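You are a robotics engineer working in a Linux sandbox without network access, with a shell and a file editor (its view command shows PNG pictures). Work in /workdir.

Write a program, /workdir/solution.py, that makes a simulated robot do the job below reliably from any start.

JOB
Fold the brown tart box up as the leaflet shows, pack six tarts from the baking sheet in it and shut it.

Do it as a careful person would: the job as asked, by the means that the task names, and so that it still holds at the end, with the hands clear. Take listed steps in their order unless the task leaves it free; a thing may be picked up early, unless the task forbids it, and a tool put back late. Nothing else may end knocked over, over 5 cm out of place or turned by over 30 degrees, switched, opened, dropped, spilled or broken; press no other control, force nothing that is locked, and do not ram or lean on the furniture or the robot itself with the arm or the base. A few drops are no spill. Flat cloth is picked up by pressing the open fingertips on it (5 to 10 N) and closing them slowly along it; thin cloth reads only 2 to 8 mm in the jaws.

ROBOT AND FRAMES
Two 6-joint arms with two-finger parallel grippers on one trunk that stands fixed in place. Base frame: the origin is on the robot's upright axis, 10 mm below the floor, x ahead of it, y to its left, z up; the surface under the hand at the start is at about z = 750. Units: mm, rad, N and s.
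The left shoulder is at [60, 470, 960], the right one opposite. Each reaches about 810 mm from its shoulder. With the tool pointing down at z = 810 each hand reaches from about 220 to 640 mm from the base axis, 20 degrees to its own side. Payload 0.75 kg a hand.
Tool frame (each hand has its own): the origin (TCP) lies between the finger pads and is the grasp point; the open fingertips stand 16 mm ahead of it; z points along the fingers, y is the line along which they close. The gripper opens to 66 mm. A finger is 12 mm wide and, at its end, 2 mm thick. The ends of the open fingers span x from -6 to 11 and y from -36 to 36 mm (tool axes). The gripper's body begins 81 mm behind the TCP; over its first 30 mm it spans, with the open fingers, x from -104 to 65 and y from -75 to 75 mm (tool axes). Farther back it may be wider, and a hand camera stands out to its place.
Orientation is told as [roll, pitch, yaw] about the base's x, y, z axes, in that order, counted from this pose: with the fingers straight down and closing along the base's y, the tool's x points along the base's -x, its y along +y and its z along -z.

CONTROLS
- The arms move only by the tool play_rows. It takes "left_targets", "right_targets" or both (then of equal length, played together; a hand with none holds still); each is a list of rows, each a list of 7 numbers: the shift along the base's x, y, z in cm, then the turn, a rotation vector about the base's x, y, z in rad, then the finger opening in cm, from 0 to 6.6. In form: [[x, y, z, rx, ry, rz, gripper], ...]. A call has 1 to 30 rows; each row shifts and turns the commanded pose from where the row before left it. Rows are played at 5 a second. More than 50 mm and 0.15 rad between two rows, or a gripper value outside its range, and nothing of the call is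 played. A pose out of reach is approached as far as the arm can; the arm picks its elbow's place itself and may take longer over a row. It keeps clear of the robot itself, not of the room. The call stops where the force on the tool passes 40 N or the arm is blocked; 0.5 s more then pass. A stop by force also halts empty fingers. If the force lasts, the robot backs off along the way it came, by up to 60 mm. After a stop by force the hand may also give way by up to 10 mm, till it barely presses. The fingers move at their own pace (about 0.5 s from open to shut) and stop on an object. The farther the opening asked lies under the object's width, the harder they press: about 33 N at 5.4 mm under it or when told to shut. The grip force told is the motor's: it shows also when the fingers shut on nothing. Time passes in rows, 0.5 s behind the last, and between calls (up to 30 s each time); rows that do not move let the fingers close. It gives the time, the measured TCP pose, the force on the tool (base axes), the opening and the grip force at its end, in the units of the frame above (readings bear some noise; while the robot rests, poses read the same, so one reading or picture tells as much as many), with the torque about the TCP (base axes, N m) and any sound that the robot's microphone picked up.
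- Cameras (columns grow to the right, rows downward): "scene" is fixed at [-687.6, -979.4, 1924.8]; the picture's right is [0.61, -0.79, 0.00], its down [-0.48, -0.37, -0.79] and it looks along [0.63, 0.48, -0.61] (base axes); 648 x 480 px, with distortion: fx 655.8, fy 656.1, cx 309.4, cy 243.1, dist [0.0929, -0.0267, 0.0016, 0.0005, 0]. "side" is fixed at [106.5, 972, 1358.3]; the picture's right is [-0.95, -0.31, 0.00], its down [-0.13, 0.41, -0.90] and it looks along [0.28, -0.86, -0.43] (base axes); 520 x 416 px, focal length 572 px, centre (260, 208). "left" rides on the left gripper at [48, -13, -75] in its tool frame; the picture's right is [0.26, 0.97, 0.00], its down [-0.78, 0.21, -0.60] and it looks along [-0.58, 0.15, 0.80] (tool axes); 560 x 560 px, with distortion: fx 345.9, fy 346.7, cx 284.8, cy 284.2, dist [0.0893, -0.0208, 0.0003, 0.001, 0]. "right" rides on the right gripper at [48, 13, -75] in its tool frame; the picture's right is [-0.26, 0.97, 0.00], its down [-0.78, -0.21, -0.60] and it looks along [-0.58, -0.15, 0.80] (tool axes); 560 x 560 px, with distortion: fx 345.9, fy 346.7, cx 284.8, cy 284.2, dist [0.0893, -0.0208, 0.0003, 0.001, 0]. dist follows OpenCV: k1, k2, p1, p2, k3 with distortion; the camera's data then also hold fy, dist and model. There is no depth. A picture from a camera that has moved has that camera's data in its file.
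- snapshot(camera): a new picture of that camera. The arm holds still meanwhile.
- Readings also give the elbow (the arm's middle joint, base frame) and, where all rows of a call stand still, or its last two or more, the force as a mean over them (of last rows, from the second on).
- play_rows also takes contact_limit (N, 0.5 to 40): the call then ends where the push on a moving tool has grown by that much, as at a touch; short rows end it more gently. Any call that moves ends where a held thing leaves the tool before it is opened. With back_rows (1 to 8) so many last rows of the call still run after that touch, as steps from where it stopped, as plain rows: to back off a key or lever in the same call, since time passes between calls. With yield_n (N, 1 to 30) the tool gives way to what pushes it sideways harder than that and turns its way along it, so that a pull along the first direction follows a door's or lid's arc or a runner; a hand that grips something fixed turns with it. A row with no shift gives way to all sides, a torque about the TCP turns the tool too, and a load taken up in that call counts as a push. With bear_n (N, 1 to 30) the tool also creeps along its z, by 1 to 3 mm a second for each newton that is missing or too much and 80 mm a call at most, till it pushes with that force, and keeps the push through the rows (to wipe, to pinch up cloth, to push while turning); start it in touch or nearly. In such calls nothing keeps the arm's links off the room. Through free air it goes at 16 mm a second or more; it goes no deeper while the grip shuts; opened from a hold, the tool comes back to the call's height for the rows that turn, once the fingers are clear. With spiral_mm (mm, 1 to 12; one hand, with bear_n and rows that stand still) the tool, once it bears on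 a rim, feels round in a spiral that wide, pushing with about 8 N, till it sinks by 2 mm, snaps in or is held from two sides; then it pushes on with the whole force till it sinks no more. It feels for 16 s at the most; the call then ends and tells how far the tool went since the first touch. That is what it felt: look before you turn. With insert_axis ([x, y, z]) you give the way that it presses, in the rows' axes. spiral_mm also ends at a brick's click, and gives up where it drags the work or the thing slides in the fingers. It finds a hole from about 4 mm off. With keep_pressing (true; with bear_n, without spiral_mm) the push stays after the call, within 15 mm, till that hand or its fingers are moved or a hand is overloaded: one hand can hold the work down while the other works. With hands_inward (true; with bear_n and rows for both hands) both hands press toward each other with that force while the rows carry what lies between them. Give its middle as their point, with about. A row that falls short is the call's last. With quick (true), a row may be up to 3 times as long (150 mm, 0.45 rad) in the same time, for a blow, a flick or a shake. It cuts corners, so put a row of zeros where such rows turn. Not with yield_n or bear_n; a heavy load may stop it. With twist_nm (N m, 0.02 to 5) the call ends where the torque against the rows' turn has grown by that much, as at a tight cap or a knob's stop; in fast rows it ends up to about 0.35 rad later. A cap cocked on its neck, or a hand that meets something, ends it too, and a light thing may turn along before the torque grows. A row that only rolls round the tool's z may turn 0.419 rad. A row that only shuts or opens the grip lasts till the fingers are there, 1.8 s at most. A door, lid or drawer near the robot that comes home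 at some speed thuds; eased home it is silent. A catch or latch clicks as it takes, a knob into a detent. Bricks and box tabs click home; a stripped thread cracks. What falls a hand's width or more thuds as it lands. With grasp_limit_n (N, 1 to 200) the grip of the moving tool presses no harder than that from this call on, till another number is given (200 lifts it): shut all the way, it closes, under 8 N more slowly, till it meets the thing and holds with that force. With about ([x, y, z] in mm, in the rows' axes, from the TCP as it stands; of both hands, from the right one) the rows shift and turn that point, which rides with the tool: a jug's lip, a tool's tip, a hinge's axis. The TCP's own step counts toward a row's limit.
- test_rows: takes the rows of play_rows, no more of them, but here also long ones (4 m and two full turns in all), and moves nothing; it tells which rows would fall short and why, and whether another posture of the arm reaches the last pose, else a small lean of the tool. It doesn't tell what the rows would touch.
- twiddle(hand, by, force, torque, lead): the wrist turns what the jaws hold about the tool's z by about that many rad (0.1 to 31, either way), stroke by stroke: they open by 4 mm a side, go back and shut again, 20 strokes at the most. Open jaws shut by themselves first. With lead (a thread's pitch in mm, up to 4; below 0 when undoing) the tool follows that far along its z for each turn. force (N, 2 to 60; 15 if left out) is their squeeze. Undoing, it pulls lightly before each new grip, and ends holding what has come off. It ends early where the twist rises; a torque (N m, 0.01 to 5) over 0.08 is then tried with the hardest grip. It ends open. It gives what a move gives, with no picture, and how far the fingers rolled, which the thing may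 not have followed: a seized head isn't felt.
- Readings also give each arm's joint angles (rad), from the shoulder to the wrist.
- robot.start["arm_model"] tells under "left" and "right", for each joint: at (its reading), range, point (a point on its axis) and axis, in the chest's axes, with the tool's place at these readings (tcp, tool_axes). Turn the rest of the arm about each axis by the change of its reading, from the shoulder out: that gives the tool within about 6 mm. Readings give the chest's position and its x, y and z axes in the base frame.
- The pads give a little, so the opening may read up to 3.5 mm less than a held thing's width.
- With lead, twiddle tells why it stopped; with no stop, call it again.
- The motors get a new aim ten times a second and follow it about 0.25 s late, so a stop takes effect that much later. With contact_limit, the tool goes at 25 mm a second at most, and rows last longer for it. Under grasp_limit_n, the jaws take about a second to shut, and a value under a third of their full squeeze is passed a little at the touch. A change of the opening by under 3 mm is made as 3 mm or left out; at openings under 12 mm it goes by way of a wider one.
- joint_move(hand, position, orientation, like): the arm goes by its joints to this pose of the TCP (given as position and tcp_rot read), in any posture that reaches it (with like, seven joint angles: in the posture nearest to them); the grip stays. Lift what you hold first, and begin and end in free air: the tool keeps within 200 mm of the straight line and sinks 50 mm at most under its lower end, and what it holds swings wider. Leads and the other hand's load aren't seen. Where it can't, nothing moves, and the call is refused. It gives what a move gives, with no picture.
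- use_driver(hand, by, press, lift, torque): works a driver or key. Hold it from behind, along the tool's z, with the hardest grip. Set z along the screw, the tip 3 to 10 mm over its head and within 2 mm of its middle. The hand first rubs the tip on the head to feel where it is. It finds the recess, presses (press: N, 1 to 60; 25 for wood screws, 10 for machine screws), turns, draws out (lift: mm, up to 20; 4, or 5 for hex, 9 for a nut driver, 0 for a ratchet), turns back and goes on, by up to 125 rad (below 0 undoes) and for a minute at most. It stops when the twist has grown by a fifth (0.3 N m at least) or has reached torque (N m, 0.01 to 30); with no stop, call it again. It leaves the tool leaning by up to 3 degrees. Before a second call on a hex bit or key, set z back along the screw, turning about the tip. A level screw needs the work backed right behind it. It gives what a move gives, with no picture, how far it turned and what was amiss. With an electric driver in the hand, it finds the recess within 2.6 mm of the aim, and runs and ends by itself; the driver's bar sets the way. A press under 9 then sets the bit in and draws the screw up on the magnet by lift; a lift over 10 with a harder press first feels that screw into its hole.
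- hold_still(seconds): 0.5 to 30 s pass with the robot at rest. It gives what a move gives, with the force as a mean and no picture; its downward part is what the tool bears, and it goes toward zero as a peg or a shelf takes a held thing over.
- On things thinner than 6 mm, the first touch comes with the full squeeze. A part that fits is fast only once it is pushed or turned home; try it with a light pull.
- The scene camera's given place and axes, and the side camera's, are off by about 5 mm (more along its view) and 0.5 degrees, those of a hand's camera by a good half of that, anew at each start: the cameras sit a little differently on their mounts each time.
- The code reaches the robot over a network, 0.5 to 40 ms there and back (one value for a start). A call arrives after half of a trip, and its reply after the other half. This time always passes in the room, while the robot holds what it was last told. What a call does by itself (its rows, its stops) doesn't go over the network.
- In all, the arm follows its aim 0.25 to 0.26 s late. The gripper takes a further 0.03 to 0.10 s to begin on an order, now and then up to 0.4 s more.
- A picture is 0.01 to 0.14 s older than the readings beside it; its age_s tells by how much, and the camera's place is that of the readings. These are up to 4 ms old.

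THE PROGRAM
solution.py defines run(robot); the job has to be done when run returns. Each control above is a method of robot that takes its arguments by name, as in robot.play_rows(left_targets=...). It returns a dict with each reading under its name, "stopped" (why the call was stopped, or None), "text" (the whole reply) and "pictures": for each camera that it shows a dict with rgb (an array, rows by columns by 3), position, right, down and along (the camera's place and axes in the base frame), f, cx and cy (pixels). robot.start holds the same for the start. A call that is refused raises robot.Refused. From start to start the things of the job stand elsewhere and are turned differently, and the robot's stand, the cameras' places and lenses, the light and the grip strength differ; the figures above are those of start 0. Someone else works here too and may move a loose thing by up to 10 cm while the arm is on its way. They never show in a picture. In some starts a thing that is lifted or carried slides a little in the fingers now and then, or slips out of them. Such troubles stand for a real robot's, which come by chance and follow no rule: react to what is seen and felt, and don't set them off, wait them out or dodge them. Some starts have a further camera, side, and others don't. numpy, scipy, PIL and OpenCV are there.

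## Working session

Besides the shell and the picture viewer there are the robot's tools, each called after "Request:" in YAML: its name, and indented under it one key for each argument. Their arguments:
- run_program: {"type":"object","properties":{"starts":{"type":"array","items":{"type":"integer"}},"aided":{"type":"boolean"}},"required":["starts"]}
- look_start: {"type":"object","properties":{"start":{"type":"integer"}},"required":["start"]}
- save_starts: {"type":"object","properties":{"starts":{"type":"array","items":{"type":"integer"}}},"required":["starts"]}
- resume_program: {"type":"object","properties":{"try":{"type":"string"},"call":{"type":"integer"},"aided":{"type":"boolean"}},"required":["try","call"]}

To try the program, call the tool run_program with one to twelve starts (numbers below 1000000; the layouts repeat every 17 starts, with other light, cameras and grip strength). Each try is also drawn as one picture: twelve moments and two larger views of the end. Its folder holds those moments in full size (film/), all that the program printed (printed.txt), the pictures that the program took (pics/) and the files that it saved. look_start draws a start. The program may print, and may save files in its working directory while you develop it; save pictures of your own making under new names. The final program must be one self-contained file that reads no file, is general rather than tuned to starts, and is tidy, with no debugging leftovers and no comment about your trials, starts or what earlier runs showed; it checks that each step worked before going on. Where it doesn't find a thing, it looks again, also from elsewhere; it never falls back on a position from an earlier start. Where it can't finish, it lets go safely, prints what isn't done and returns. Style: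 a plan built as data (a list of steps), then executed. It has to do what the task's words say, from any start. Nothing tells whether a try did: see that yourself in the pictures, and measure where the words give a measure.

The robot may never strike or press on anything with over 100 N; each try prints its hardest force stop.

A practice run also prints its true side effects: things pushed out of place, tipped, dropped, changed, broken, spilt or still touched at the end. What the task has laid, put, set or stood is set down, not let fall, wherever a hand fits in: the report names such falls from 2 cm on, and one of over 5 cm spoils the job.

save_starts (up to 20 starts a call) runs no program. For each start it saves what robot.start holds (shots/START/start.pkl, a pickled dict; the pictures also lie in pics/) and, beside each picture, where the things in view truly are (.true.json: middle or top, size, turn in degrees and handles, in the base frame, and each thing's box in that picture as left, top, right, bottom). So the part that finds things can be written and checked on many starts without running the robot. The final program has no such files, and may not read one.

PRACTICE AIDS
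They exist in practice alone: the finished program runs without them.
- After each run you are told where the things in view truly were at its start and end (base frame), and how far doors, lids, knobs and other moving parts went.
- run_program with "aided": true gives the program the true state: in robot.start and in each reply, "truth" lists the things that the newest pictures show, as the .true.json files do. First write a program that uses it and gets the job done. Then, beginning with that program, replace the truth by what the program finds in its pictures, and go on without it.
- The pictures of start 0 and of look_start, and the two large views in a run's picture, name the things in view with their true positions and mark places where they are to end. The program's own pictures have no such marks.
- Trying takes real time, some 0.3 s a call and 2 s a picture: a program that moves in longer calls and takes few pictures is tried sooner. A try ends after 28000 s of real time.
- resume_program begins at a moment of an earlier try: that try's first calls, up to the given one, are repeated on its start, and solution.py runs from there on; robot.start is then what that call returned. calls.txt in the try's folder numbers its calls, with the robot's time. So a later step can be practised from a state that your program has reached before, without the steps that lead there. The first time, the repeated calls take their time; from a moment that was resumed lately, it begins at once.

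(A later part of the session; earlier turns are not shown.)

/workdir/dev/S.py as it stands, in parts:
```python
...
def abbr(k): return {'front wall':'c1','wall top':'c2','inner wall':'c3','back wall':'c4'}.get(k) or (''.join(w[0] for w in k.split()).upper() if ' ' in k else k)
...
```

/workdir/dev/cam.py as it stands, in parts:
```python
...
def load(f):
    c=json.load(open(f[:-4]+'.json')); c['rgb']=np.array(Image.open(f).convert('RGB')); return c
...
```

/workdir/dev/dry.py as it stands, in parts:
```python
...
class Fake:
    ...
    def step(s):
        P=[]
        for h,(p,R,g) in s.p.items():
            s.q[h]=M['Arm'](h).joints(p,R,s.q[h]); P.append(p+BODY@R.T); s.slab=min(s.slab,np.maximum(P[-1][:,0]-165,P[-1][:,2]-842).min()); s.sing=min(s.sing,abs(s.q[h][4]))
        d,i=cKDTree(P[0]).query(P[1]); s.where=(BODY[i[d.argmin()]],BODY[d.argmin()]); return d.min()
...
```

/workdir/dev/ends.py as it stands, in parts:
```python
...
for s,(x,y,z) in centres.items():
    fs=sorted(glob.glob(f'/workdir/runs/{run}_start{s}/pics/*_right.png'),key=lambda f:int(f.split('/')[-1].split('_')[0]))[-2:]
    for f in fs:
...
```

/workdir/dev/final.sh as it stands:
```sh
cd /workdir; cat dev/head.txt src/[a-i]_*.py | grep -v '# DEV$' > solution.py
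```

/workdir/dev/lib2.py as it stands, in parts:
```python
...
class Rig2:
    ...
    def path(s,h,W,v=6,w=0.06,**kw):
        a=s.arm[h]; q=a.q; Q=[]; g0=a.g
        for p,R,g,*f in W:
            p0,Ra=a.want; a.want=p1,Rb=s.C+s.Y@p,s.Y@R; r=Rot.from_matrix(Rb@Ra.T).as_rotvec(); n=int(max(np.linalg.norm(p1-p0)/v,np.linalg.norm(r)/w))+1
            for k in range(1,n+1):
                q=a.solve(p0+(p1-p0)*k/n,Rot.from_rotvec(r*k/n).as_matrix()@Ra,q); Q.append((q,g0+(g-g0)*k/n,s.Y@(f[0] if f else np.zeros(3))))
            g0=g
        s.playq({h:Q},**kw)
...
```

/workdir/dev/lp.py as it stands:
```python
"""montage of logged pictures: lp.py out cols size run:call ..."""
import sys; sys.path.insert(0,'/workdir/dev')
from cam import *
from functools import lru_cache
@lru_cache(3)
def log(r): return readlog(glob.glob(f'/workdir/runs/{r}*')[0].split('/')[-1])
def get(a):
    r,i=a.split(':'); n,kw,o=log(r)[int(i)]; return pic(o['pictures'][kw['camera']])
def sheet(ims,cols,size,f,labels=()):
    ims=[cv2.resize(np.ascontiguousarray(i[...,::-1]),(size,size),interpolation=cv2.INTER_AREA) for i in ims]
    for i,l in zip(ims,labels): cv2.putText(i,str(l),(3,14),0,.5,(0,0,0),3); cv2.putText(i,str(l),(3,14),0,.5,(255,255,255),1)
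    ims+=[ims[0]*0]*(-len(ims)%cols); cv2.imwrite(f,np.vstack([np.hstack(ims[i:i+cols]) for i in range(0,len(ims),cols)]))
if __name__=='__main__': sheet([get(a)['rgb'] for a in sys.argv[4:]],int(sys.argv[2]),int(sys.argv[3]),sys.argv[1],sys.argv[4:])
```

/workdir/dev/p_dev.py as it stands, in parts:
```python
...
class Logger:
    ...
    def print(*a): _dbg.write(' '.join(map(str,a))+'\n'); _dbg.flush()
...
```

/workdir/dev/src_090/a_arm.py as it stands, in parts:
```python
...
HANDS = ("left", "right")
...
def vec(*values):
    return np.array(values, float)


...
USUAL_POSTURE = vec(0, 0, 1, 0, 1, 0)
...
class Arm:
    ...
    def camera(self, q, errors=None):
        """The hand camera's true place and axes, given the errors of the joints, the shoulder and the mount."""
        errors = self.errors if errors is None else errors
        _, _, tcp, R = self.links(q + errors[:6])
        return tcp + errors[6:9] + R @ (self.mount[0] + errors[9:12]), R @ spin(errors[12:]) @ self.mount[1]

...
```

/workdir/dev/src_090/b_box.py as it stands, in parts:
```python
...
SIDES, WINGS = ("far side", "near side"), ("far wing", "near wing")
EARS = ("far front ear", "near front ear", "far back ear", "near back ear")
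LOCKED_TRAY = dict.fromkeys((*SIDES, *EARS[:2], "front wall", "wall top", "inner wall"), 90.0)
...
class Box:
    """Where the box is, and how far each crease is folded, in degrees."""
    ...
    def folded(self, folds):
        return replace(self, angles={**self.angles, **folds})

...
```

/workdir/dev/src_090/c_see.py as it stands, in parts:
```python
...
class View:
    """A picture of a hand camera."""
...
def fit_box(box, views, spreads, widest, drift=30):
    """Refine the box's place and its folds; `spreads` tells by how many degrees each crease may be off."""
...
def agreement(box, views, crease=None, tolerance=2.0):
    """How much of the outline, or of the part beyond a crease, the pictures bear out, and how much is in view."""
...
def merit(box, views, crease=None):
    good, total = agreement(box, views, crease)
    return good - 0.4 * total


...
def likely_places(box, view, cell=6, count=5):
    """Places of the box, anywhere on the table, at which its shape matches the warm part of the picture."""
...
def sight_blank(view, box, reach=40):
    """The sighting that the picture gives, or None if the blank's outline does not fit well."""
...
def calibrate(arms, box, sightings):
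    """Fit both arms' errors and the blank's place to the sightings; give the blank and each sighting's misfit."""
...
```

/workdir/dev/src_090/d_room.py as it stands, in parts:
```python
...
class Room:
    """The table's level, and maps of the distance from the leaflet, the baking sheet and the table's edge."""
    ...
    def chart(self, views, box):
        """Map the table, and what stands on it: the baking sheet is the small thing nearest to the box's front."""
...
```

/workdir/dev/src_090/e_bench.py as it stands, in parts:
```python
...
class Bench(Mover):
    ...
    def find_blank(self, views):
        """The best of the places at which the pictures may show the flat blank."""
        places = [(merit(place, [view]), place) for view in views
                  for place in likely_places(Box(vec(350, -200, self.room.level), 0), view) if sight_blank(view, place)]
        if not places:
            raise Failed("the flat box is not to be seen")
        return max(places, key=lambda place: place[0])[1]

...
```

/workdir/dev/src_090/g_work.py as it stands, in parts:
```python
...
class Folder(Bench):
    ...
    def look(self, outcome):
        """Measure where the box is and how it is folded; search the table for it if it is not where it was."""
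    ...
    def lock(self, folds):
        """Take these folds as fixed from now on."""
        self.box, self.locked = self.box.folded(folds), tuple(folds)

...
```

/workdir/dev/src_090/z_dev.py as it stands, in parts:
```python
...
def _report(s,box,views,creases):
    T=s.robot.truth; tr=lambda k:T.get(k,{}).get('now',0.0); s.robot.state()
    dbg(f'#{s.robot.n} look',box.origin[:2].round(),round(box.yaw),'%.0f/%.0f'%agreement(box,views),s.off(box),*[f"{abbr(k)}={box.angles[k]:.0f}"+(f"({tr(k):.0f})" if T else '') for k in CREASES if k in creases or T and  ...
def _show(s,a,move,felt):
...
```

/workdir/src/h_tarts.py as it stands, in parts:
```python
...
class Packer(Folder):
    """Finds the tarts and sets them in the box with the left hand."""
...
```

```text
truly, at the start (base frame, mm): brown tart box middle [359.0, -227.0, 742.0], turned -173.0 degrees; tart middle [471.0, 154.0, 755.0], turned -17.0 degrees; brown tart box inside top [359.0, -229.0, 743.0], turned -173.0 degrees; tart middle [420.0, 87.0, 755.0], turned -91.0 degrees; tart middle [453.0, 274.0, 755.0], turned 20.0 degrees; tart middle [401.0, 207.0, 755.0], turned -54.0 degrees; tart middle [350.0, 140.0, 755.0], turned -128.0 degrees; tart middle [523.0, 220.0, 755.0], turned 57.0 degrees; baking sheet middle [436.0, 180.0, 745.0], turned -38.0 degrees; brown tart box front wall middle [347.0, -121.0, 742.0], turned to -0.0 degrees (shut 90.0, open 0.0); brown tart box wall top middle [343.0, -92.0, 742.0], turned to -0.0 degrees (shut 90.0, open 0.0); brown tart box inner wall middle [340.0, -64.0, 742.0], turned to -0.0 degrees (shut 90.0, open 0.0); brown tart box right front ear middle [216.0, -136.0, 742.0], turned to -0.0 degrees (shut 90.0, open 0.0); brown tart box right side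 middle [228.0, -243.0, 742.0], turned to 0.0 degrees (shut 90.0, open 0.0); brown tart box left front ear middle [478.0, -105.0, 742.0], turned to -0.0 degrees (shut 90.0, open 0.0); brown tart box left side middle [491.0, -212.0, 742.0], turned to 0.0 degrees (shut 90.0, open 0.0)
truly, at the end (base frame, mm): brown tart box middle [328.0, -65.0, 742.0], turned 178.0 degrees; tart middle [391.0, -102.0, 754.0], turned -33.0 degrees; brown tart box inside top [328.0, -67.0, 743.0], turned 178.0 degrees; tart middle [267.0, -96.0, 754.0], turned -96.0 degrees; tart middle [325.0, -97.0, 754.0], turned -116.0 degrees; tart middle [388.0, -42.0, 754.0], turned 11.0 degrees; tart middle [268.0, -35.0, 754.0], turned 58.0 degrees; tart middle [330.0, -39.0, 754.0], turned -90.0 degrees; tart box leaflet middle [660.0, -320.0, 873.0], turned -85.0 degrees; brown tart box left back ear middle [403.0, -146.0, 767.0], turned to 89.7 degrees (shut 90.0, open 0.0); brown tart box back wall middle [325.0, -147.0, 767.0], turned to 87.7 degrees (shut 90.0, open 0.0); brown tart box left lid wing middle [430.0, -73.0, 770.0], turned to 89.1 degrees (shut 90.0, open 0.0); brown tart box left side middle [434.0, -68.0, 767.0], turned to 89.6 degrees (shut 90.0, open 0.0); brown tart box lid middle [328.0, -72.0, 789.0], turned to 94.7 degrees (shut 90.0, open 0.0); brown tart box right back ear middle [247.0, -141.0, 767.0], turned to 89.5 degrees (shut 90.0, open 0.0); baking sheet middle [436.0, 180.0, 745.0], turned -38.0 degrees
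truly, parts that move: brown tart box front wall turns from 90 (shut) to 0 (open) degrees: -0 at the start, -0.3 to 90.6 on the way, 89.5 at the end; brown tart box wall top turns from 90 (shut) to 0 (open) degrees: -0 at the start, -0.4 to 81.5 on the way, 79.8 at the end; brown tart box inner wall turns from 90 (shut) to 0 (open) degrees: -0 at the start, -0 to 144.8 on the way, 99.3 at the end; brown tart box right front ear turns from 90 (shut) to 0 (open) degrees: -0 at the start, -24.2 to 142.2 on the way, 89.6 at the end; brown tart box right side turns from 90 (shut) to 0 (open) degrees: 0 at the start, 0 to 144.7 on the way, 90.4 at the end; brown tart box left front ear turns from 90 (shut) to 0 (open) degrees: -0 at the start, -13.7 to 136.2 on the way, 89.6 at the end; brown tart box left side turns from 90 (shut) to 0 (open) degrees: 0 at the start, 0 to 141.2 on the way, 89.6 at the end; brown tart box right back ear turns from 90 (shut) to 0 (open) degrees: 0 at the start, -24.2 to 155.1 on the way, 89.5 at the end
The box is folded up, holds six tarts and is shut.

start 500012: the program ran to its end; ended at 2717 s after 1626 calls; force stops 0; side effects: butter tart was dropped, not set down; tart was let fall 6 cm into its place; picture: runs/091_start500012/film.png
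truly, at the start (base frame, mm): brown tart box middle [441.0, -288.0, 742.0], turned -169.0 degrees; tart middle [383.0, 31.0, 755.0], turned 153.0 degrees; brown tart box inside top [441.0, -290.0, 743.0], turned -169.0 degrees; tart middle [462.0, 38.0, 755.0], turned 79.0 degrees; tart middle [535.0, 128.0, 755.0], turned 42.0 degrees; tart middle [376.0, 115.0, 755.0], turned -170.0 degrees; tart middle [542.0, 45.0, 755.0], turned 5.0 degrees; tart middle [455.0, 122.0, 755.0], turned 116.0 degrees; brown tart box right front ear middle [290.0, -208.0, 742.0], turned to -0.0 degrees (shut 90.0, open 0.0); brown tart box inner wall middle [409.0, -127.0, 742.0], turned to -0.0 degrees (shut 90.0, open 0.0); brown tart box wall top middle [414.0, -155.0, 742.0], turned to -0.0 degrees (shut 90.0, open 0.0); brown tart box front wall middle [420.0, -183.0, 742.0], turned to -0.0 degrees (shut 90.0, open 0.0); baking sheet middle [459.0, 80.0, 746.0], turned 95.0 degrees; brown tart box right side middle [311.0, -314.0, 742.0], turned to 0.0 degrees (shut 90.0, open 0.0); brown tart box left front ear middle [550.0, -157.0, 742.0], turned to -0.0 degrees (shut 90.0, open 0.0); brown tart box left side middle [570.0, -263.0, 742.0], turned to 0.0 degrees (shut 90.0, open 0.0)
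truly, at the end (base frame, mm): brown tart box middle [359.0, -114.0, 742.0], turned 173.0 degrees; tart middle [417.0, -161.0, 754.0], turned 165.0 degrees; brown tart box inside top [359.0, -115.0, 743.0], turned 173.0 degrees; tart middle [294.0, -147.0, 754.0], turned 39.0 degrees; tart middle [359.0, -150.0, 754.0], turned 101.0 degrees; tart middle [419.0, -95.0, 754.0], turned 161.0 degrees; tart middle [302.0, -81.0, 754.0], turned 45.0 degrees; tart middle [360.0, -90.0, 754.0], turned -12.0 degrees; brown tart box left back ear middle [427.0, -201.0, 767.0], turned to 89.5 degrees (shut 90.0, open 0.0); tart box leaflet middle [758.0, -393.0, 873.0], turned -89.0 degrees; brown tart box back wall middle [349.0, -196.0, 768.0], turned to 87.7 degrees (shut 90.0, open 0.0); brown tart box left lid wing middle [460.0, -131.0, 770.0], turned to 88.3 degrees (shut 90.0, open 0.0); brown tart box left side middle [464.0, -126.0, 768.0], turned to 90.4 degrees (shut 90.0, open 0.0); brown tart box lid middle [358.0, -121.0, 790.0], turned to 94.8 degrees (shut 90.0, open 0.0); brown tart box right back ear middle [272.0, -182.0, 767.0], turned to 89.5 degrees (shut 90.0, open 0.0); brown tart box left front ear middle [445.0, -45.0, 767.0], turned to 89.6 degrees (shut 90.0, open 0.0)
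truly, parts that move: brown tart box right front ear turns from 90 (shut) to 0 (open) degrees: -0 at the start, -63.3 to 148.2 on the way, 89.6 at the end; brown tart box inner wall turns from 90 (shut) to 0 (open) degrees: -0 at the start, -0 to 147.5 on the way, 97.7 at the end; brown tart box wall top turns from 90 (shut) to 0 (open) degrees: -0 at the start, -1.6 to 82.6 on the way, 81.4 at the end; brown tart box front wall turns from 90 (shut) to 0 (open) degrees: -0 at the start, -0.4 to 90.7 on the way, 89.5 at the end; brown tart box right side turns from 90 (shut) to 0 (open) degrees: 0 at the start, 0 to 156.2 on the way, 91 at the end; brown tart box left front ear turns from 90 (shut) to 0 (open) degrees: -0 at the start, -48.1 to 137.6 on the way, 89.6 at the end; brown tart box left side turns from 90 (shut) to 0 (open) degrees: 0 at the start, 0 to 152.4 on the way, 90.4 at the end; brown tart box right back ear turns from 90 (shut) to 0 (open) degrees: 0 at the start, -63.2 to 164.6 on the way, 89.5 at the end
The box is folded up, holds six tarts and is shut.

start 999999: the program ran to its end; ended at 2553 s after 1510 calls; force stops 0; side effects: none; picture: runs/091_start999999/film.png
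truly, at the start (base frame, mm): brown tart box middle [441.0, -288.0, 742.0], turned -169.0 degrees; tart middle [383.0, 31.0, 755.0], turned 153.0 degrees; brown tart box inside top [441.0, -290.0, 743.0], turned -169.0 degrees; tart middle [462.0, 38.0, 755.0], turned 79.0 degrees; tart middle [535.0, 128.0, 755.0], turned 42.0 degrees; tart middle [376.0, 115.0, 755.0], turned -170.0 degrees; tart middle [542.0, 45.0, 755.0], turned 5.0 degrees; tart middle [455.0, 122.0, 755.0], turned 116.0 degrees; brown tart box front wall middle [420.0, -183.0, 742.0], turned to -0.0 degrees (shut 90.0, open 0.0); brown tart box right side middle [311.0, -314.0, 742.0], turned to 0.0 degrees (shut 90.0, open 0.0); brown tart box wall top middle [414.0, -155.0, 742.0], turned to -0.0 degrees (shut 90.0, open 0.0); brown tart box right front ear middle [290.0, -208.0, 742.0], turned to -0.0 degrees (shut 90.0, open 0.0); brown tart box inner wall middle [409.0, -127.0, 742.0], turned to -0.0 degrees (shut 90.0, open 0.0); brown tart box back wall middle [461.0, -393.0, 742.0], turned to -0.0 degrees (shut 90.0, open 0.0); baking sheet middle [459.0, 80.0, 746.0], turned 95.0 degrees; brown tart box right back ear middle [332.0, -418.0, 742.0], turned to 0.0 degrees (shut 90.0, open 0.0)
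truly, at the end (base frame, mm): brown tart box middle [357.0, -123.0, 742.0], turned 176.0 degrees; tart middle [416.0, -169.0, 754.0], turned 174.0 degrees; brown tart box inside top [357.0, -125.0, 743.0], turned 176.0 degrees; tart middle [293.0, -156.0, 754.0], turned 37.0 degrees; tart middle [356.0, -161.0, 754.0], turned 100.0 degrees; tart middle [416.0, -101.0, 754.0], turned 24.0 degrees; tart middle [298.0, -95.0, 754.0], turned -73.0 degrees; tart middle [359.0, -97.0, 754.0], turned -169.0 degrees; brown tart box left back ear middle [430.0, -207.0, 768.0], turned to 89.5 degrees (shut 90.0, open 0.0); tart box leaflet middle [758.0, -393.0, 873.0], turned -89.0 degrees; brown tart box back wall middle [352.0, -205.0, 768.0], turned to 87.7 degrees (shut 90.0, open 0.0); brown tart box left lid wing middle [459.0, -134.0, 770.0], turned to 90.8 degrees (shut 90.0, open 0.0); brown tart box left side middle [464.0, -130.0, 768.0], turned to 90.0 degrees (shut 90.0, open 0.0); brown tart box lid middle [357.0, -130.0, 790.0], turned to 94.8 degrees (shut 90.0, open 0.0); brown tart box right back ear middle [275.0, -196.0, 767.0], turned to 89.5 degrees (shut 90.0, open 0.0); brown tart box left front ear middle [440.0, -50.0, 768.0], turned to 89.6 degrees (shut 90.0, open 0.0)
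truly, parts that move: brown tart box front wall turns from 90 (shut) to 0 (open) degrees: -0 at the start, -0.1 to 90.6 on the way, 89.5 at the end; brown tart box right side turns from 90 (shut) to 0 (open) degrees: 0 at the start, 0 to 145.1 on the way, 90.3 at the end; brown tart box wall top turns from 90 (shut) to 0 (open) degrees: -0 at the start, -0.4 to 80.5 on the way, 80 at the end; brown tart box right front ear turns from 90 (shut) to 0 (open) degrees: -0 at the start, -24.6 to 147.3 on the way, 89.6 at the end; brown tart box inner wall turns from 90 (shut) to 0 (open) degrees: -0 at the start, -0 to 144.4 on the way, 99.1 at the end; brown tart box back wall turns from 90 (shut) to 0 (open) degrees: -0 at the start, -0.3 to 90.2 on the way, 87.7 at the end; brown tart box right back ear turns from 90 (shut) to 0 (open) degrees: 0 at the start, -24.6 to 165.3 on the way, 89.5 at the end; brown tart box left side turns from 90 (shut) to 0 (open) degrees: 0 at the start, 0 to 153.1 on the way, 90 at the end
The box is folded up, holds six tarts and is shut.
```

```bash
cd /workdir; cat > dev/lastpics.py <<'EOF'
import sys,glob,cv2,numpy as np
run,a,b=sys.argv[1],int(sys.argv[2]),int(sys.argv[3]); size=int(sys.argv[4]) if len(sys.argv)>4 else 280; cols=1700//size
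fs=sorted(glob.glob(f'/workdir/runs/{run}/pics/*.png'),key=lambda f:int(f.split('/')[-1].split('_')[0]))
fs=[f for f in fs if a<=int(f.split('/')[-1].split('_')[0])<=b]; tiles=[]
for f in fs:
    t=cv2.resize(cv2.imread(f),(size,size),interpolation=cv2.INTER_AREA); cv2.putText(t,f.split('/')[-1][:-4],(3,16),0,.5,(255,255,255),2); tiles.append(t)
while len(tiles)%cols: tiles.append(tiles[0]*0)
cv2.imwrite('/tmp/p.png',np.vstack([np.hstack(tiles[i:i+cols]) for i in range(0,len(tiles),cols)]))
EOF
tail -75 runs/091_start500006/calls.txt | awk '{printf "%s:%s:%s ",$1,int($2),substr($4,1,2)}'; python3 dev/lastpics.py 091_start500006 1240 1400
```

```text
1228:2186:ho 1229:2186:sn 1230:2191:pl 1231:2192:ho 1232:2192:sn 1233:2195:pl 1234:2196:ho 1235:2196:sn 1236:2206:pl 1237:2207:ho 1238:2207:sn 1239:2211:pl 1240:2212:ho 1241:2212:sn 1242:2217:pl 1243:2222:pl 1244:2223:ho 1245:2223:sn 1246:2227:pl 1247:2231:pl 1248:2232:ho 1249:2232:sn 1250:2235:pl 1251:2238:pl 1252:2243:pl 1253:2246:ho 1254:2250:pl 1255:2251:pl 1256:2253:pl 1257:2256:pl 1258:2260:pl 1259:2265:pl 1260:2266:ho 1261:2266:sn 1262:2271:pl 1263:2272:ho 1264:2272:sn 1265:2277:pl 1266:2281:pl 1267:2282:ho 1268:2282:sn 1269:2286:pl 1270:2291:pl 1271:2292:ho 1272:2292:sn 1273:2295:pl 1274:2297:pl 1275:2302:pl 1276:2305:ho 1277:2309:pl 1278:2310:pl 1279:2313:pl 1280:2315:pl 1281:2319:pl 1282:2325:pl 1283:2326:ho 1284:2326:sn 1285:2330:pl 1286:2331:ho 1287:2331:sn 1288:2338:pl 1289:2339:ho 1290:2339:sn 1291:2344:pl 1292:2345:ho 1293:2345:sn 1294:2348:pl 1295:2349:ho 1296:2349:sn 1297:2359:pl 1298:2360:ho 1299:2360:sn 1300:2364:pl 1301:2365:ho 1302:2365:sn 
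```

View /tmp/p.png

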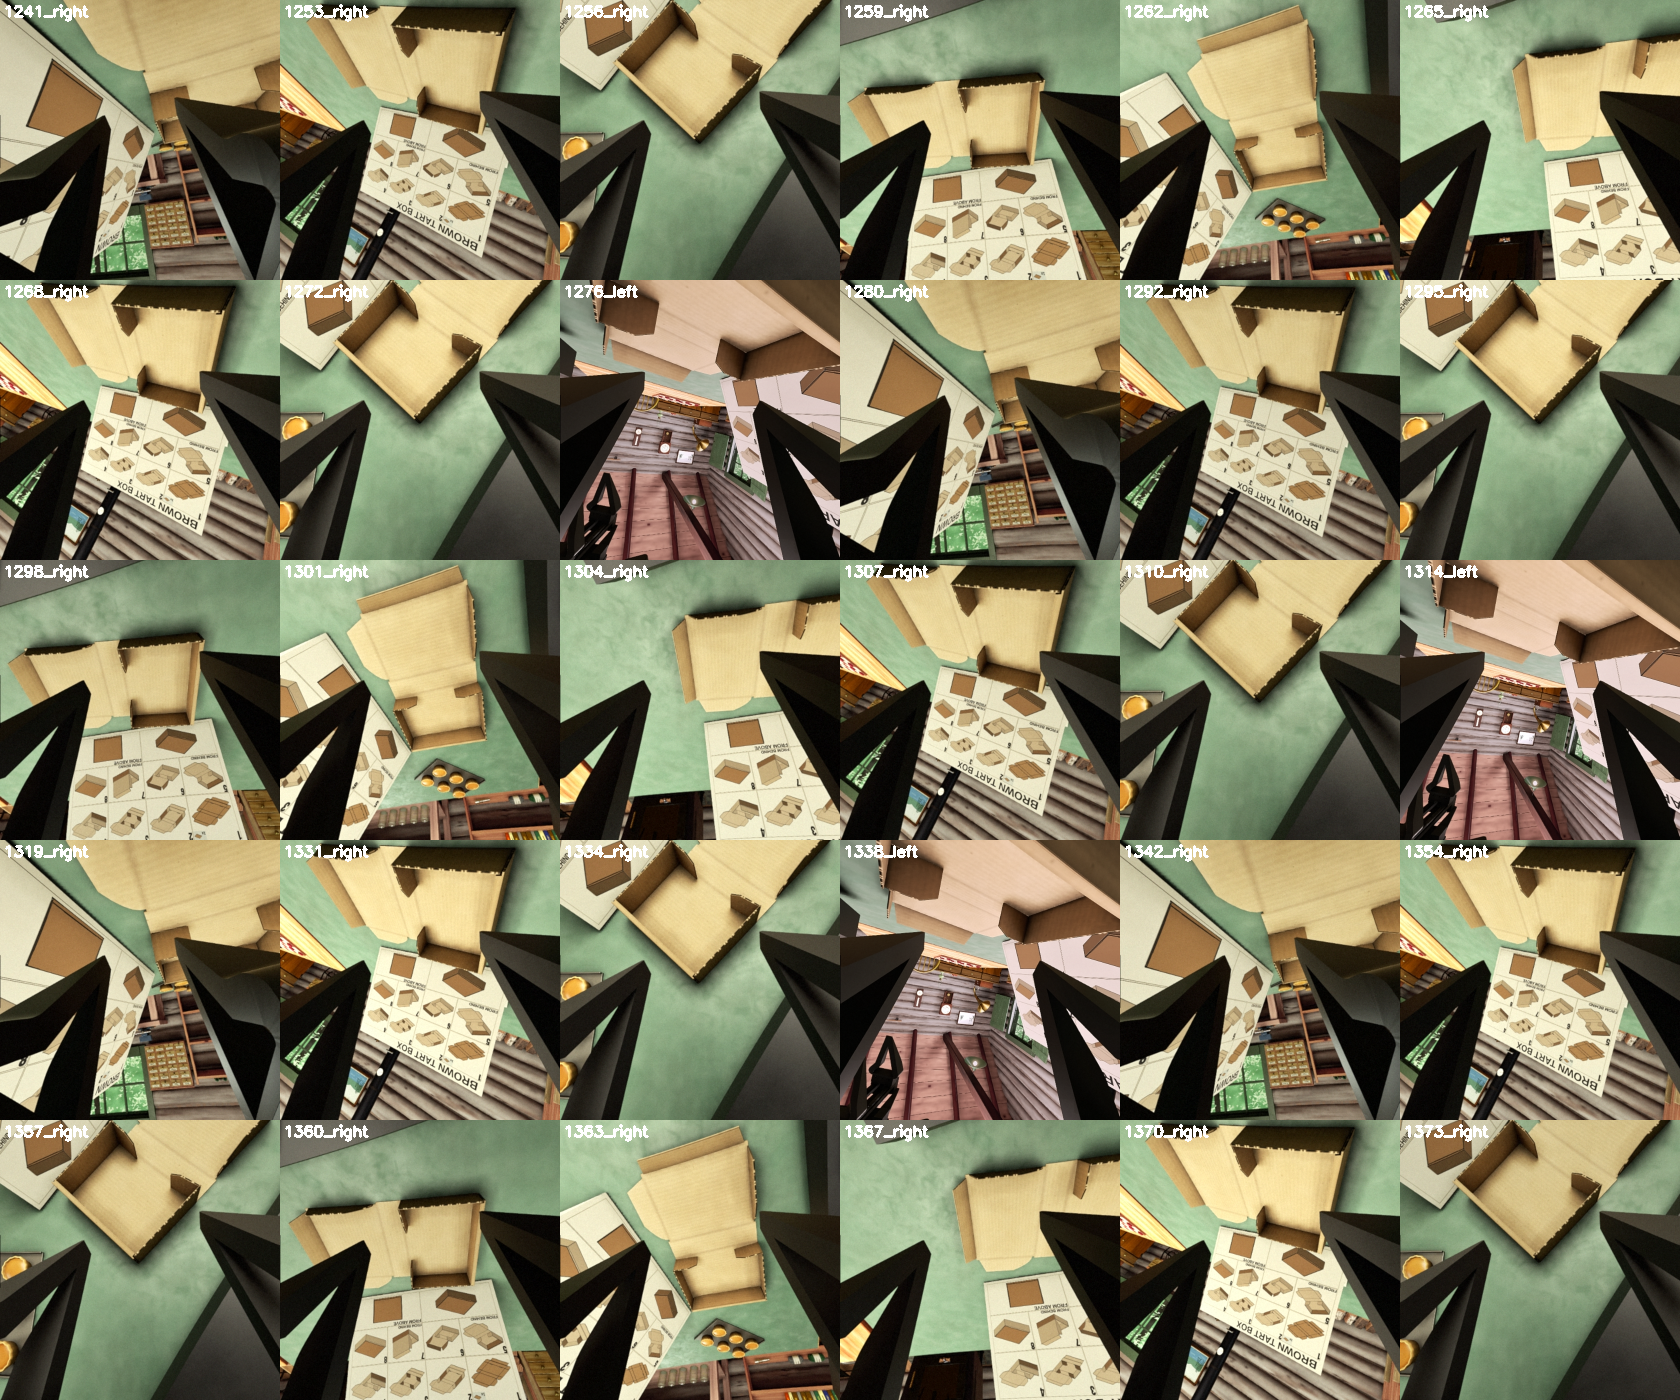

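```bash
cd /workdir; ls runs/091_start500006/pics/*.png | sed 's/.*\///; s/_right.png/r/; s/_left.png/l/' | sort -n | tr '\n' ' ' | cut -c330-; python3 dev/lastpics.py 091_start500006 835 1010 280
```

```text
6r 400r 414r 418r 421r 430r 433r 437r 451r 454r 458r 467r 470r 473r 488r 491r 494r 504r 507r 510r 524r 528r 531r 590r 593r 596r 607r 610r 613r 629r 633r 636r 696r 699r 702r 712r 716r 719r 728r 731r 734r 743r 746r 750r 759r 762r 767r 779r 817r 820r 823r 826r 829r 832r 835r 839r 844r 847r 850r 853r 856r 859r 863r 867r 876r 879r 882r 944r 947r 950r 966r 969r 972r 1032r 1035r 1038r 1047r 1050r 1053r 1064r 1067r 1070r 1079r 1082r 1085r 1088r 1091r 1094r 1097r 1102l 1112r 1115r 1118r 1121r 1124r 1127r 1130r 1134r 1143r 1146r 1149r 1152r 1155r 1158r 1161r 1165l 1175r 1178r 1182r 1185r 1188r 1191r 1194r 1198l 1202r 1214r 1217r 1220r 1223r 1227r 1230r 1233r 1237l 1241r 1253r 1256r 1259r 1262r 1265r 1268r 1272r 1276l 1280r 1292r 1295r 1298r 1301r 1304r 1307r 1310r 1314l 1319r 1331r 1334r 1338l 1342r 1354r 1357r 1360r 1363r 1367r 1370r 1373r 
```

View /tmp/p.png

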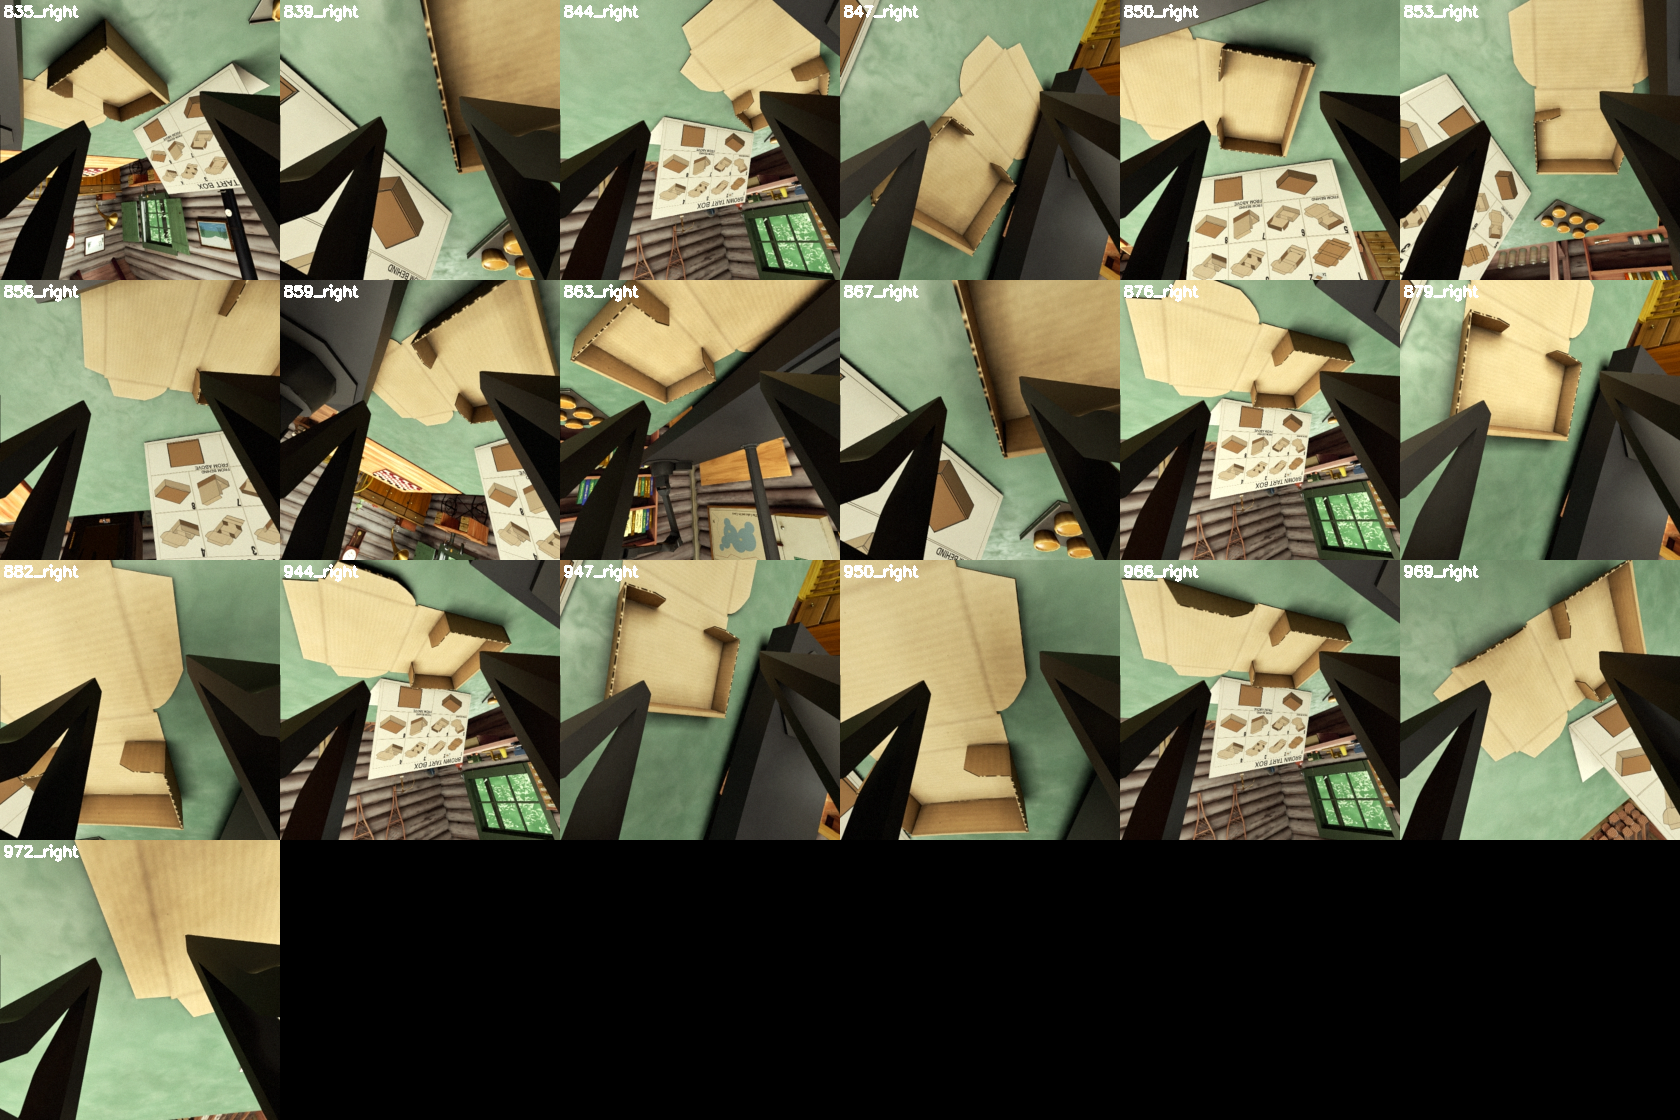

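Request:
save_starts:
  starts: [500006,500008,500012]

```text
shots/500006: start.pkl, pics/000_scene.true.json, pics/000_right.true.json, pics/000_left.true.json, pics/000_side.true.json
shots/500008: start.pkl, pics/000_scene.true.json, pics/000_right.true.json, pics/000_left.true.json, pics/000_side.true.json
shots/500012: start.pkl, pics/000_scene.true.json, pics/000_right.true.json, pics/000_left.true.json, pics/000_side.true.json
```

```bash
cd /workdir
cat dev/S.py; cat runs/091_start500006/pics/817_right.json; echo; for s in 500006 500008; do ls runs/091_start$s/pics/*.png | sed 's/.*\///; s/_right.png/r/; s/_left.png/l/' | sort -n | head -42 | tr '\n' ' '; echo; done;  ls runs/091_start500008/pics/*.png | sed 's/.*\///; s/_right.png/r/; s/_left.png/l/' | sort -n | tail -n +43 | tr '\n' ' '
```

```text
"""loads src/*.py into this module for offline tests"""
import sys,glob,time; sys.path.insert(0,'/workdir/dev')
for _f in sorted(glob.glob('/workdir/src/[a-y]_*.py')): exec(compile(open(_f).read(),_f,'exec'))
from lp import *
np.set_printoptions(precision=2,suppress=True,linewidth=200)
def short(n):
    if not n.startswith('brown'): return n
    return n[15:].replace('left','far').replace('right','near').replace('lid ','') or 'floor'
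def abbr(k): return {'front wall':'c1','wall top':'c2','inner wall':'c3','back wall':'c4'}.get(k) or (''.join(w[0] for w in k.split()).upper() if ' ' in k else k)
def true_box(T,z):
    b=T['floor']; box=Box(vec(*b['centre'][:2],z),b['yaw']%360-180)
    for k in PANELS: box.angles[k]=T.get(k,{}).get('now',0.0)
    return box
def draw(v,box,reach=2.5):
    im=np.ascontiguousarray(v.lens['rgb']).copy(); im[v.hidden>0]=im[v.hidden>0]*.7+(0,0,70)
    for c in box.corners().values():
        P=np.concatenate([np.linspace(a,b,8) for a,b in zip(c,np.roll(c,-1,0))]); cv2.polylines(im,[(v.project(P)*16).astype(np.int32)],True,(255,0,255),1,cv2.LINE_AA,4)
    return im
def views_of(d,upto=None):
    L=readlog(d); st=L[0][2]; arms={h:Arm(h) for h in HANDS}; V=[]; T={}
    for h,a in arms.items(): a.read(st); a.find_mount(st['pictures'][h])
    for i,(n,kw,o) in enumerate(L[:upto]):
        for t in o.get('truth',[]): T[short(t['name'])]=t
        if n!='snapshot':
            for a in arms.values(): a.read(o)
        elif i>4 and kw['camera'] in HANDS: a=arms[kw['camera']]; v=View(pic(o['pictures'][a.name]),a); v.i=i; v.T=dict(T); v.truth=o.get('truth',[]); V.append(v)
    return arms,V
def surveyed(d):
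    """arms, views, box of a run's survey (cached calibration)"""
    arms,V=views_of(d,75); V=V[:27]; f=f'/tmp/cal_{d}.pkl'
    try: E,o,y=pickle.load(open(f,'rb')); box=Box(o,y)
    except Exception:
        T=V[0].T; box=true_box(T,T['floor']['foot_top_z'][0]); S_=[]
        for v in V:
            if g:=sight_blank(v,box): S_.append(g); box,m=calibrate(arms,box,S_)
        for r in (12,4): box,m=calibrate(arms,box,[g for v in V if (g:=sight_blank(v,box,r))])
        E={h:a.errors for h,a in arms.items()}; pickle.dump((E,box.origin,box.yaw),open(f,'wb'))
    for h in HANDS: arms[h].errors[:]=E[h]
    for v in V: v.eye,v.axes=v.arm.camera(v.q)
    return arms,V,box
SURVEYS=['057_start6']+[f'058_start{s}' for s in (2,4,8,9,10,13,15,16)]
def dbg(*a): print(*a)
class FakeRobot:
    Refused=KeyError
    def __init__(s,d): s.start={'text':'',**readlog(d)[0][2]}; s.n=0; s.truth={}
    def snapshot(s,camera): return {'pictures':{camera:pic(s.start['pictures'][camera])}}
    def joint_move(s,**k): return s.start
def offline(d,k=None,cls=None):
    m=(cls or Packer)(FakeRobot(d))
    if k is None:
        arms,V,m.box=surveyed(d); m.room=Room(m.box.origin[2]); _,m.room.from_leaflet,m.room.from_sheet,m.room.from_edge=pickle.load(open(f'/tmp/room_{d}.pkl','rb'))
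        for h in HANDS: m.arms[h].errors[:]=arms[h].errors
    else:
        S=pickle.load(open(f'/workdir/runs/{d}/state{k}.pkl','rb')); m.S=S
        m.box=Box(*S['box']); m.room=Room(S['room']['level']); vars(m.room).update({a:np.float32(b) if a[:4]=='from' else b for a,b in S['room'].items()})
        for h,a in m.arms.items(): a.errors[:],a.lag,a.lag_covariance=S['arms'][h]
    for a in m.arms.values(): a.q=a.solve(Pose(vec(300,-400*a.side,m.room.level+260),tool(20*a.side),66),USUAL_POSTURE)
    return m
{"position": [188.8, -173.1, 1047.6], "right": [0.7853, 0.4517, 0.4234], "down": [0.1552, -0.8056, 0.5718], "along": [0.5993, -0.3833, -0.7028], "f": 345.9, "cx": 284.8, "cy": 284.2, "fy": 346.7, "dist": [0.0893, -0.0208, 0.0003, 0.001, 0], "model": "radial", "age_s": 0.038}
000_scene.png 000_side.png 000l 000r 001l 003r 009r 013r 017r 021r 025r 029r 033r 037r 041r 045r 050r 054r 057r 061r 068l 071l 075l 078l 083l 086l 090l 093l 097l 100l 104l 107l 111l 116r 170r 174r 177r 189r 192r 195r 216r 219r 
000_scene.png 000_side.png 000l 000r 001l 003r 009r 013r 017r 021r 025r 029r 033r 037r 041r 045r 048r 053r 057r 060r 066l 070l 073l 077l 081l 084l 088l 092l 095l 099l 102l 106l 109l 114r 165r 169r 172r 184r 187r 190r 202r 205r 
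209r 231r 234r 237r 247r 250r 254r 299r 302r 305r 357r 360r 363r 370r 373r 377r 438r 441r 444r 455r 458r 461r 468r 473r 476r 495r 498r 501r 510r 514r 517r 531r 534r 538r 547r 550r 553r 568r 571r 574r 589r 592r 595r 604r 607r 610r 625r 628r 631r 641r 644r 647r 705r 708r 711r 722r 725r 728r 746r 749r 752r 762r 765r 768r 787r 790r 793r 835r 838r 841r 901r 904r 907r 917r 920r 923r 932r 936r 939r 948r 951r 954r 963r 966r 969r 973r 976r 979r 982r 988r 1000r 1036r 1040r 1043r 1052r 1055r 1058r 1103r 1106r 1109r 1171r 1174r 1177r 1187r 1190r 1193r 1202r 1205r 1208r 1230r 1233r 1236r 1246r 1249r 1252r 1302r 1305r 1308r 1318r 1321r 1324r 1343r 1347r 1350r 1397r 1400r 1403r 1413r 1416r 1419r 1432r 1435r 1438r 1447r 1450r 1455l 1465r 1468r 1471r 1474r 1477r 1481r 1484r 1487r 1490r 1493r 1496r 1499r 1502r 1510r 1513r 1516r 1519r 1522r 1525r 1529r 1532r 1540r 1543r 1546r 1549r 1552r 1555r 1558r 1561r 1569r 1572r 1575r 1578r 1581r 1584r 1588r 
```

```bash
cd /workdir/dev; cat > U.py <<'EOF'
"""offline replay of an unlogged run from its pics/: m,V=unlogged('091_start500006'); V[picture number] = View"""
from S import *
import json,os
def loadpic(f):
    p={k:np.array(v) if isinstance(v,list) else v for k,v in json.load(open(f[:-3]+'json')).items()}; p['rgb']=cv2.imread(f)[...,::-1].copy(); return p
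class Views(dict):
    def __missing__(s,n):
        f=s.files[n]; a=s.m.arms[f.split('_')[-1][:-4]]; a.q=USUAL_POSTURE.copy(); a.gap=66; return View(loadpic(f),a)
def unlogged(d):
    class R:
        Refused=KeyError; n=0; truth={}; tarts=[]
        start={'text':'',**pickle.load(open(f'/workdir/shots/{d.split("start")[1]}/start.pkl','rb'))}
        def snapshot(s,camera): return s.start
        def joint_move(s,**k): return s.start
    m=Packer(R()); V=Views(); V.m=m
    V.files={int(os.path.basename(f).split('_')[0]):f for f in glob.glob(f'/workdir/runs/{d}/pics/*t.png')}
    f=f'/tmp/ul_{d}.pkl'
    if not os.path.exists(f):
        ns=sorted(n for n in V.files if n>4); last=max(n for n in ns if n<135 and 'left' in V.files[n]); views=[V[n] for n in ns if n<=last]
        box=m.find_blank(views[:5]); G=[]
        for v in views:
            if g:=sight_blank(v,box): G.append(g); box,_=calibrate(m.arms,box,G)
        for r in (12,4): box,mis=calibrate(m.arms,box,[g for v in views if (g:=sight_blank(v,box,r))])
        for v in views: v.eye,v.axes=v.arm.camera(v.q)
        room=Room(box.origin[2]); room.chart(views,box); print('survey',box.origin,box.yaw,len(mis),np.sort(mis)[-3:])
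        pickle.dump(({h:a.errors for h,a in m.arms.items()},box.origin,box.yaw,vars(room)),open(f,'wb'))
    E,o,y,r=pickle.load(open(f,'rb')); m.box=Box(o,y); m.room=Room(o[2]); vars(m.room).update(r)
    for h in HANDS: m.arms[h].errors[:]=E[h]
    return m,V
def tell(box,views,tag=''): print(tag,box.origin[:2].round(),round(box.yaw),'%.0f/%.0f'%agreement(box,views),*[f"{abbr(k)}={a:.0f}"+'(%.0f/%.0f)'%agreement(box,views,k) for k,a in box.angles.items() if k!='floor' and (abs(a)>3 and a!=90)])
def relook(m,V,ns,outcome):
    """run m.look on these pictures"""
    ns=list(ns); m.park=lambda a:None; m.vantage_points=lambda a,c:[0,0]; m.report=lambda b,v,c:tell(b,v,'  look')
    m.views_from=lambda a,poses:[V[ns.pop(0)] for _ in poses]
    try: m.look(outcome)
    except IndexError: print('  wants more pictures')
    if ns: print('  left over',ns)
EOF
cat > /tmp/a.py <<'EOF'
import sys; sys.path.insert(0,'/workdir/dev')
from U import *
m,V=unlogged('091_start500006')
base={**dict.fromkeys(SIDES,88),**dict.fromkeys(EARS,80),'front wall':35,'wall top':3,'inner wall':80}
out={"front wall": 90, "wall top": 80, "inner wall": 100}
b=m.box.folded({**base,**out}); b=max((fit_box(p,[V[823],V[826]],{},30) for p in likely_places(b,V[826])),key=lambda p:merit(p,[V[823],V[826]])); print(b.origin,b.yaw)
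m.box=b.folded(base); relook(m,V,[817,820,823,826,829,832,835],out)
m.lock(LOCKED_TRAY); m.box=replace(m.box,origin=vec(380,-260,m.box.origin[2]))
relook(m,V,[844,847,850,853,856,859,863],{'far wing':m.box.angles['far wing']})
relook(m,V,[876,879],{'near wing':0})
relook(m,V,[944,947],{'near wing':96})
relook(m,V,[966,969],{'near wing':96})
for a in (0,90,100,115,140): 
    print(a,['%.0f/%.0f'%agreement(m.box.folded({'far wing':a}),[V[n] for n in ns],'far wing') for ns in ((876,879),(966,969))])
EOF
python3 /tmp/a.py
```

```text
survey [ 326.17 -305.75  738.88] -24.03085624109875 23 [3.62 3.81 4.68]
[ 340.84 -287.4   738.88] -24.079216860819205
  look [ 355. -294.] -24 474/689 c1=89(197/250) c2=66(99/128) c3=106(21/36) FS=105(108/124) FFE=81(17/26) FBE=71(15/22) FW=112(11/12) NS=74(76/152) NFE=86(16/26) NBE=82(15/28)
  look [ 355. -294.] -24 478/691 c1=89(193/247) c2=66(96/125) c3=106(21/37) FS=106(109/125) FFE=81(18/27) FBE=71(15/22) FW=112(10/13) NS=74(80/152) NFE=86(18/26) NBE=84(16/28)
  look [ 342. -288.] -24 424/446 FBE=79(27/27) NBE=83(30/31)
  left over [850, 853, 856, 859, 863]
  look [ 348. -317.] -27 17/481 FBE=79(2/34) NBE=83(4/29)
  wants more pictures
  look [ 355. -311.] -25 18/480 FBE=86(5/34) NBE=79(3/27) NW=16(0/9)
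  wants more pictures
  look [ 367. -285.] -41 56/365 FBE=76(4/23) NBE=84(0/11) NW=80(1/5)
  wants more pictures
0 ['0/84', '0/84']
90 ['0/96', '0/90']
100 ['1/91', '1/89']
115 ['3/101', '6/100']
140 ['4/99', '5/98']
```

```bash
cd /workdir
python3 dev/lastpics.py 091_start500008 1447 1560 230
```

```text
(no output)
```

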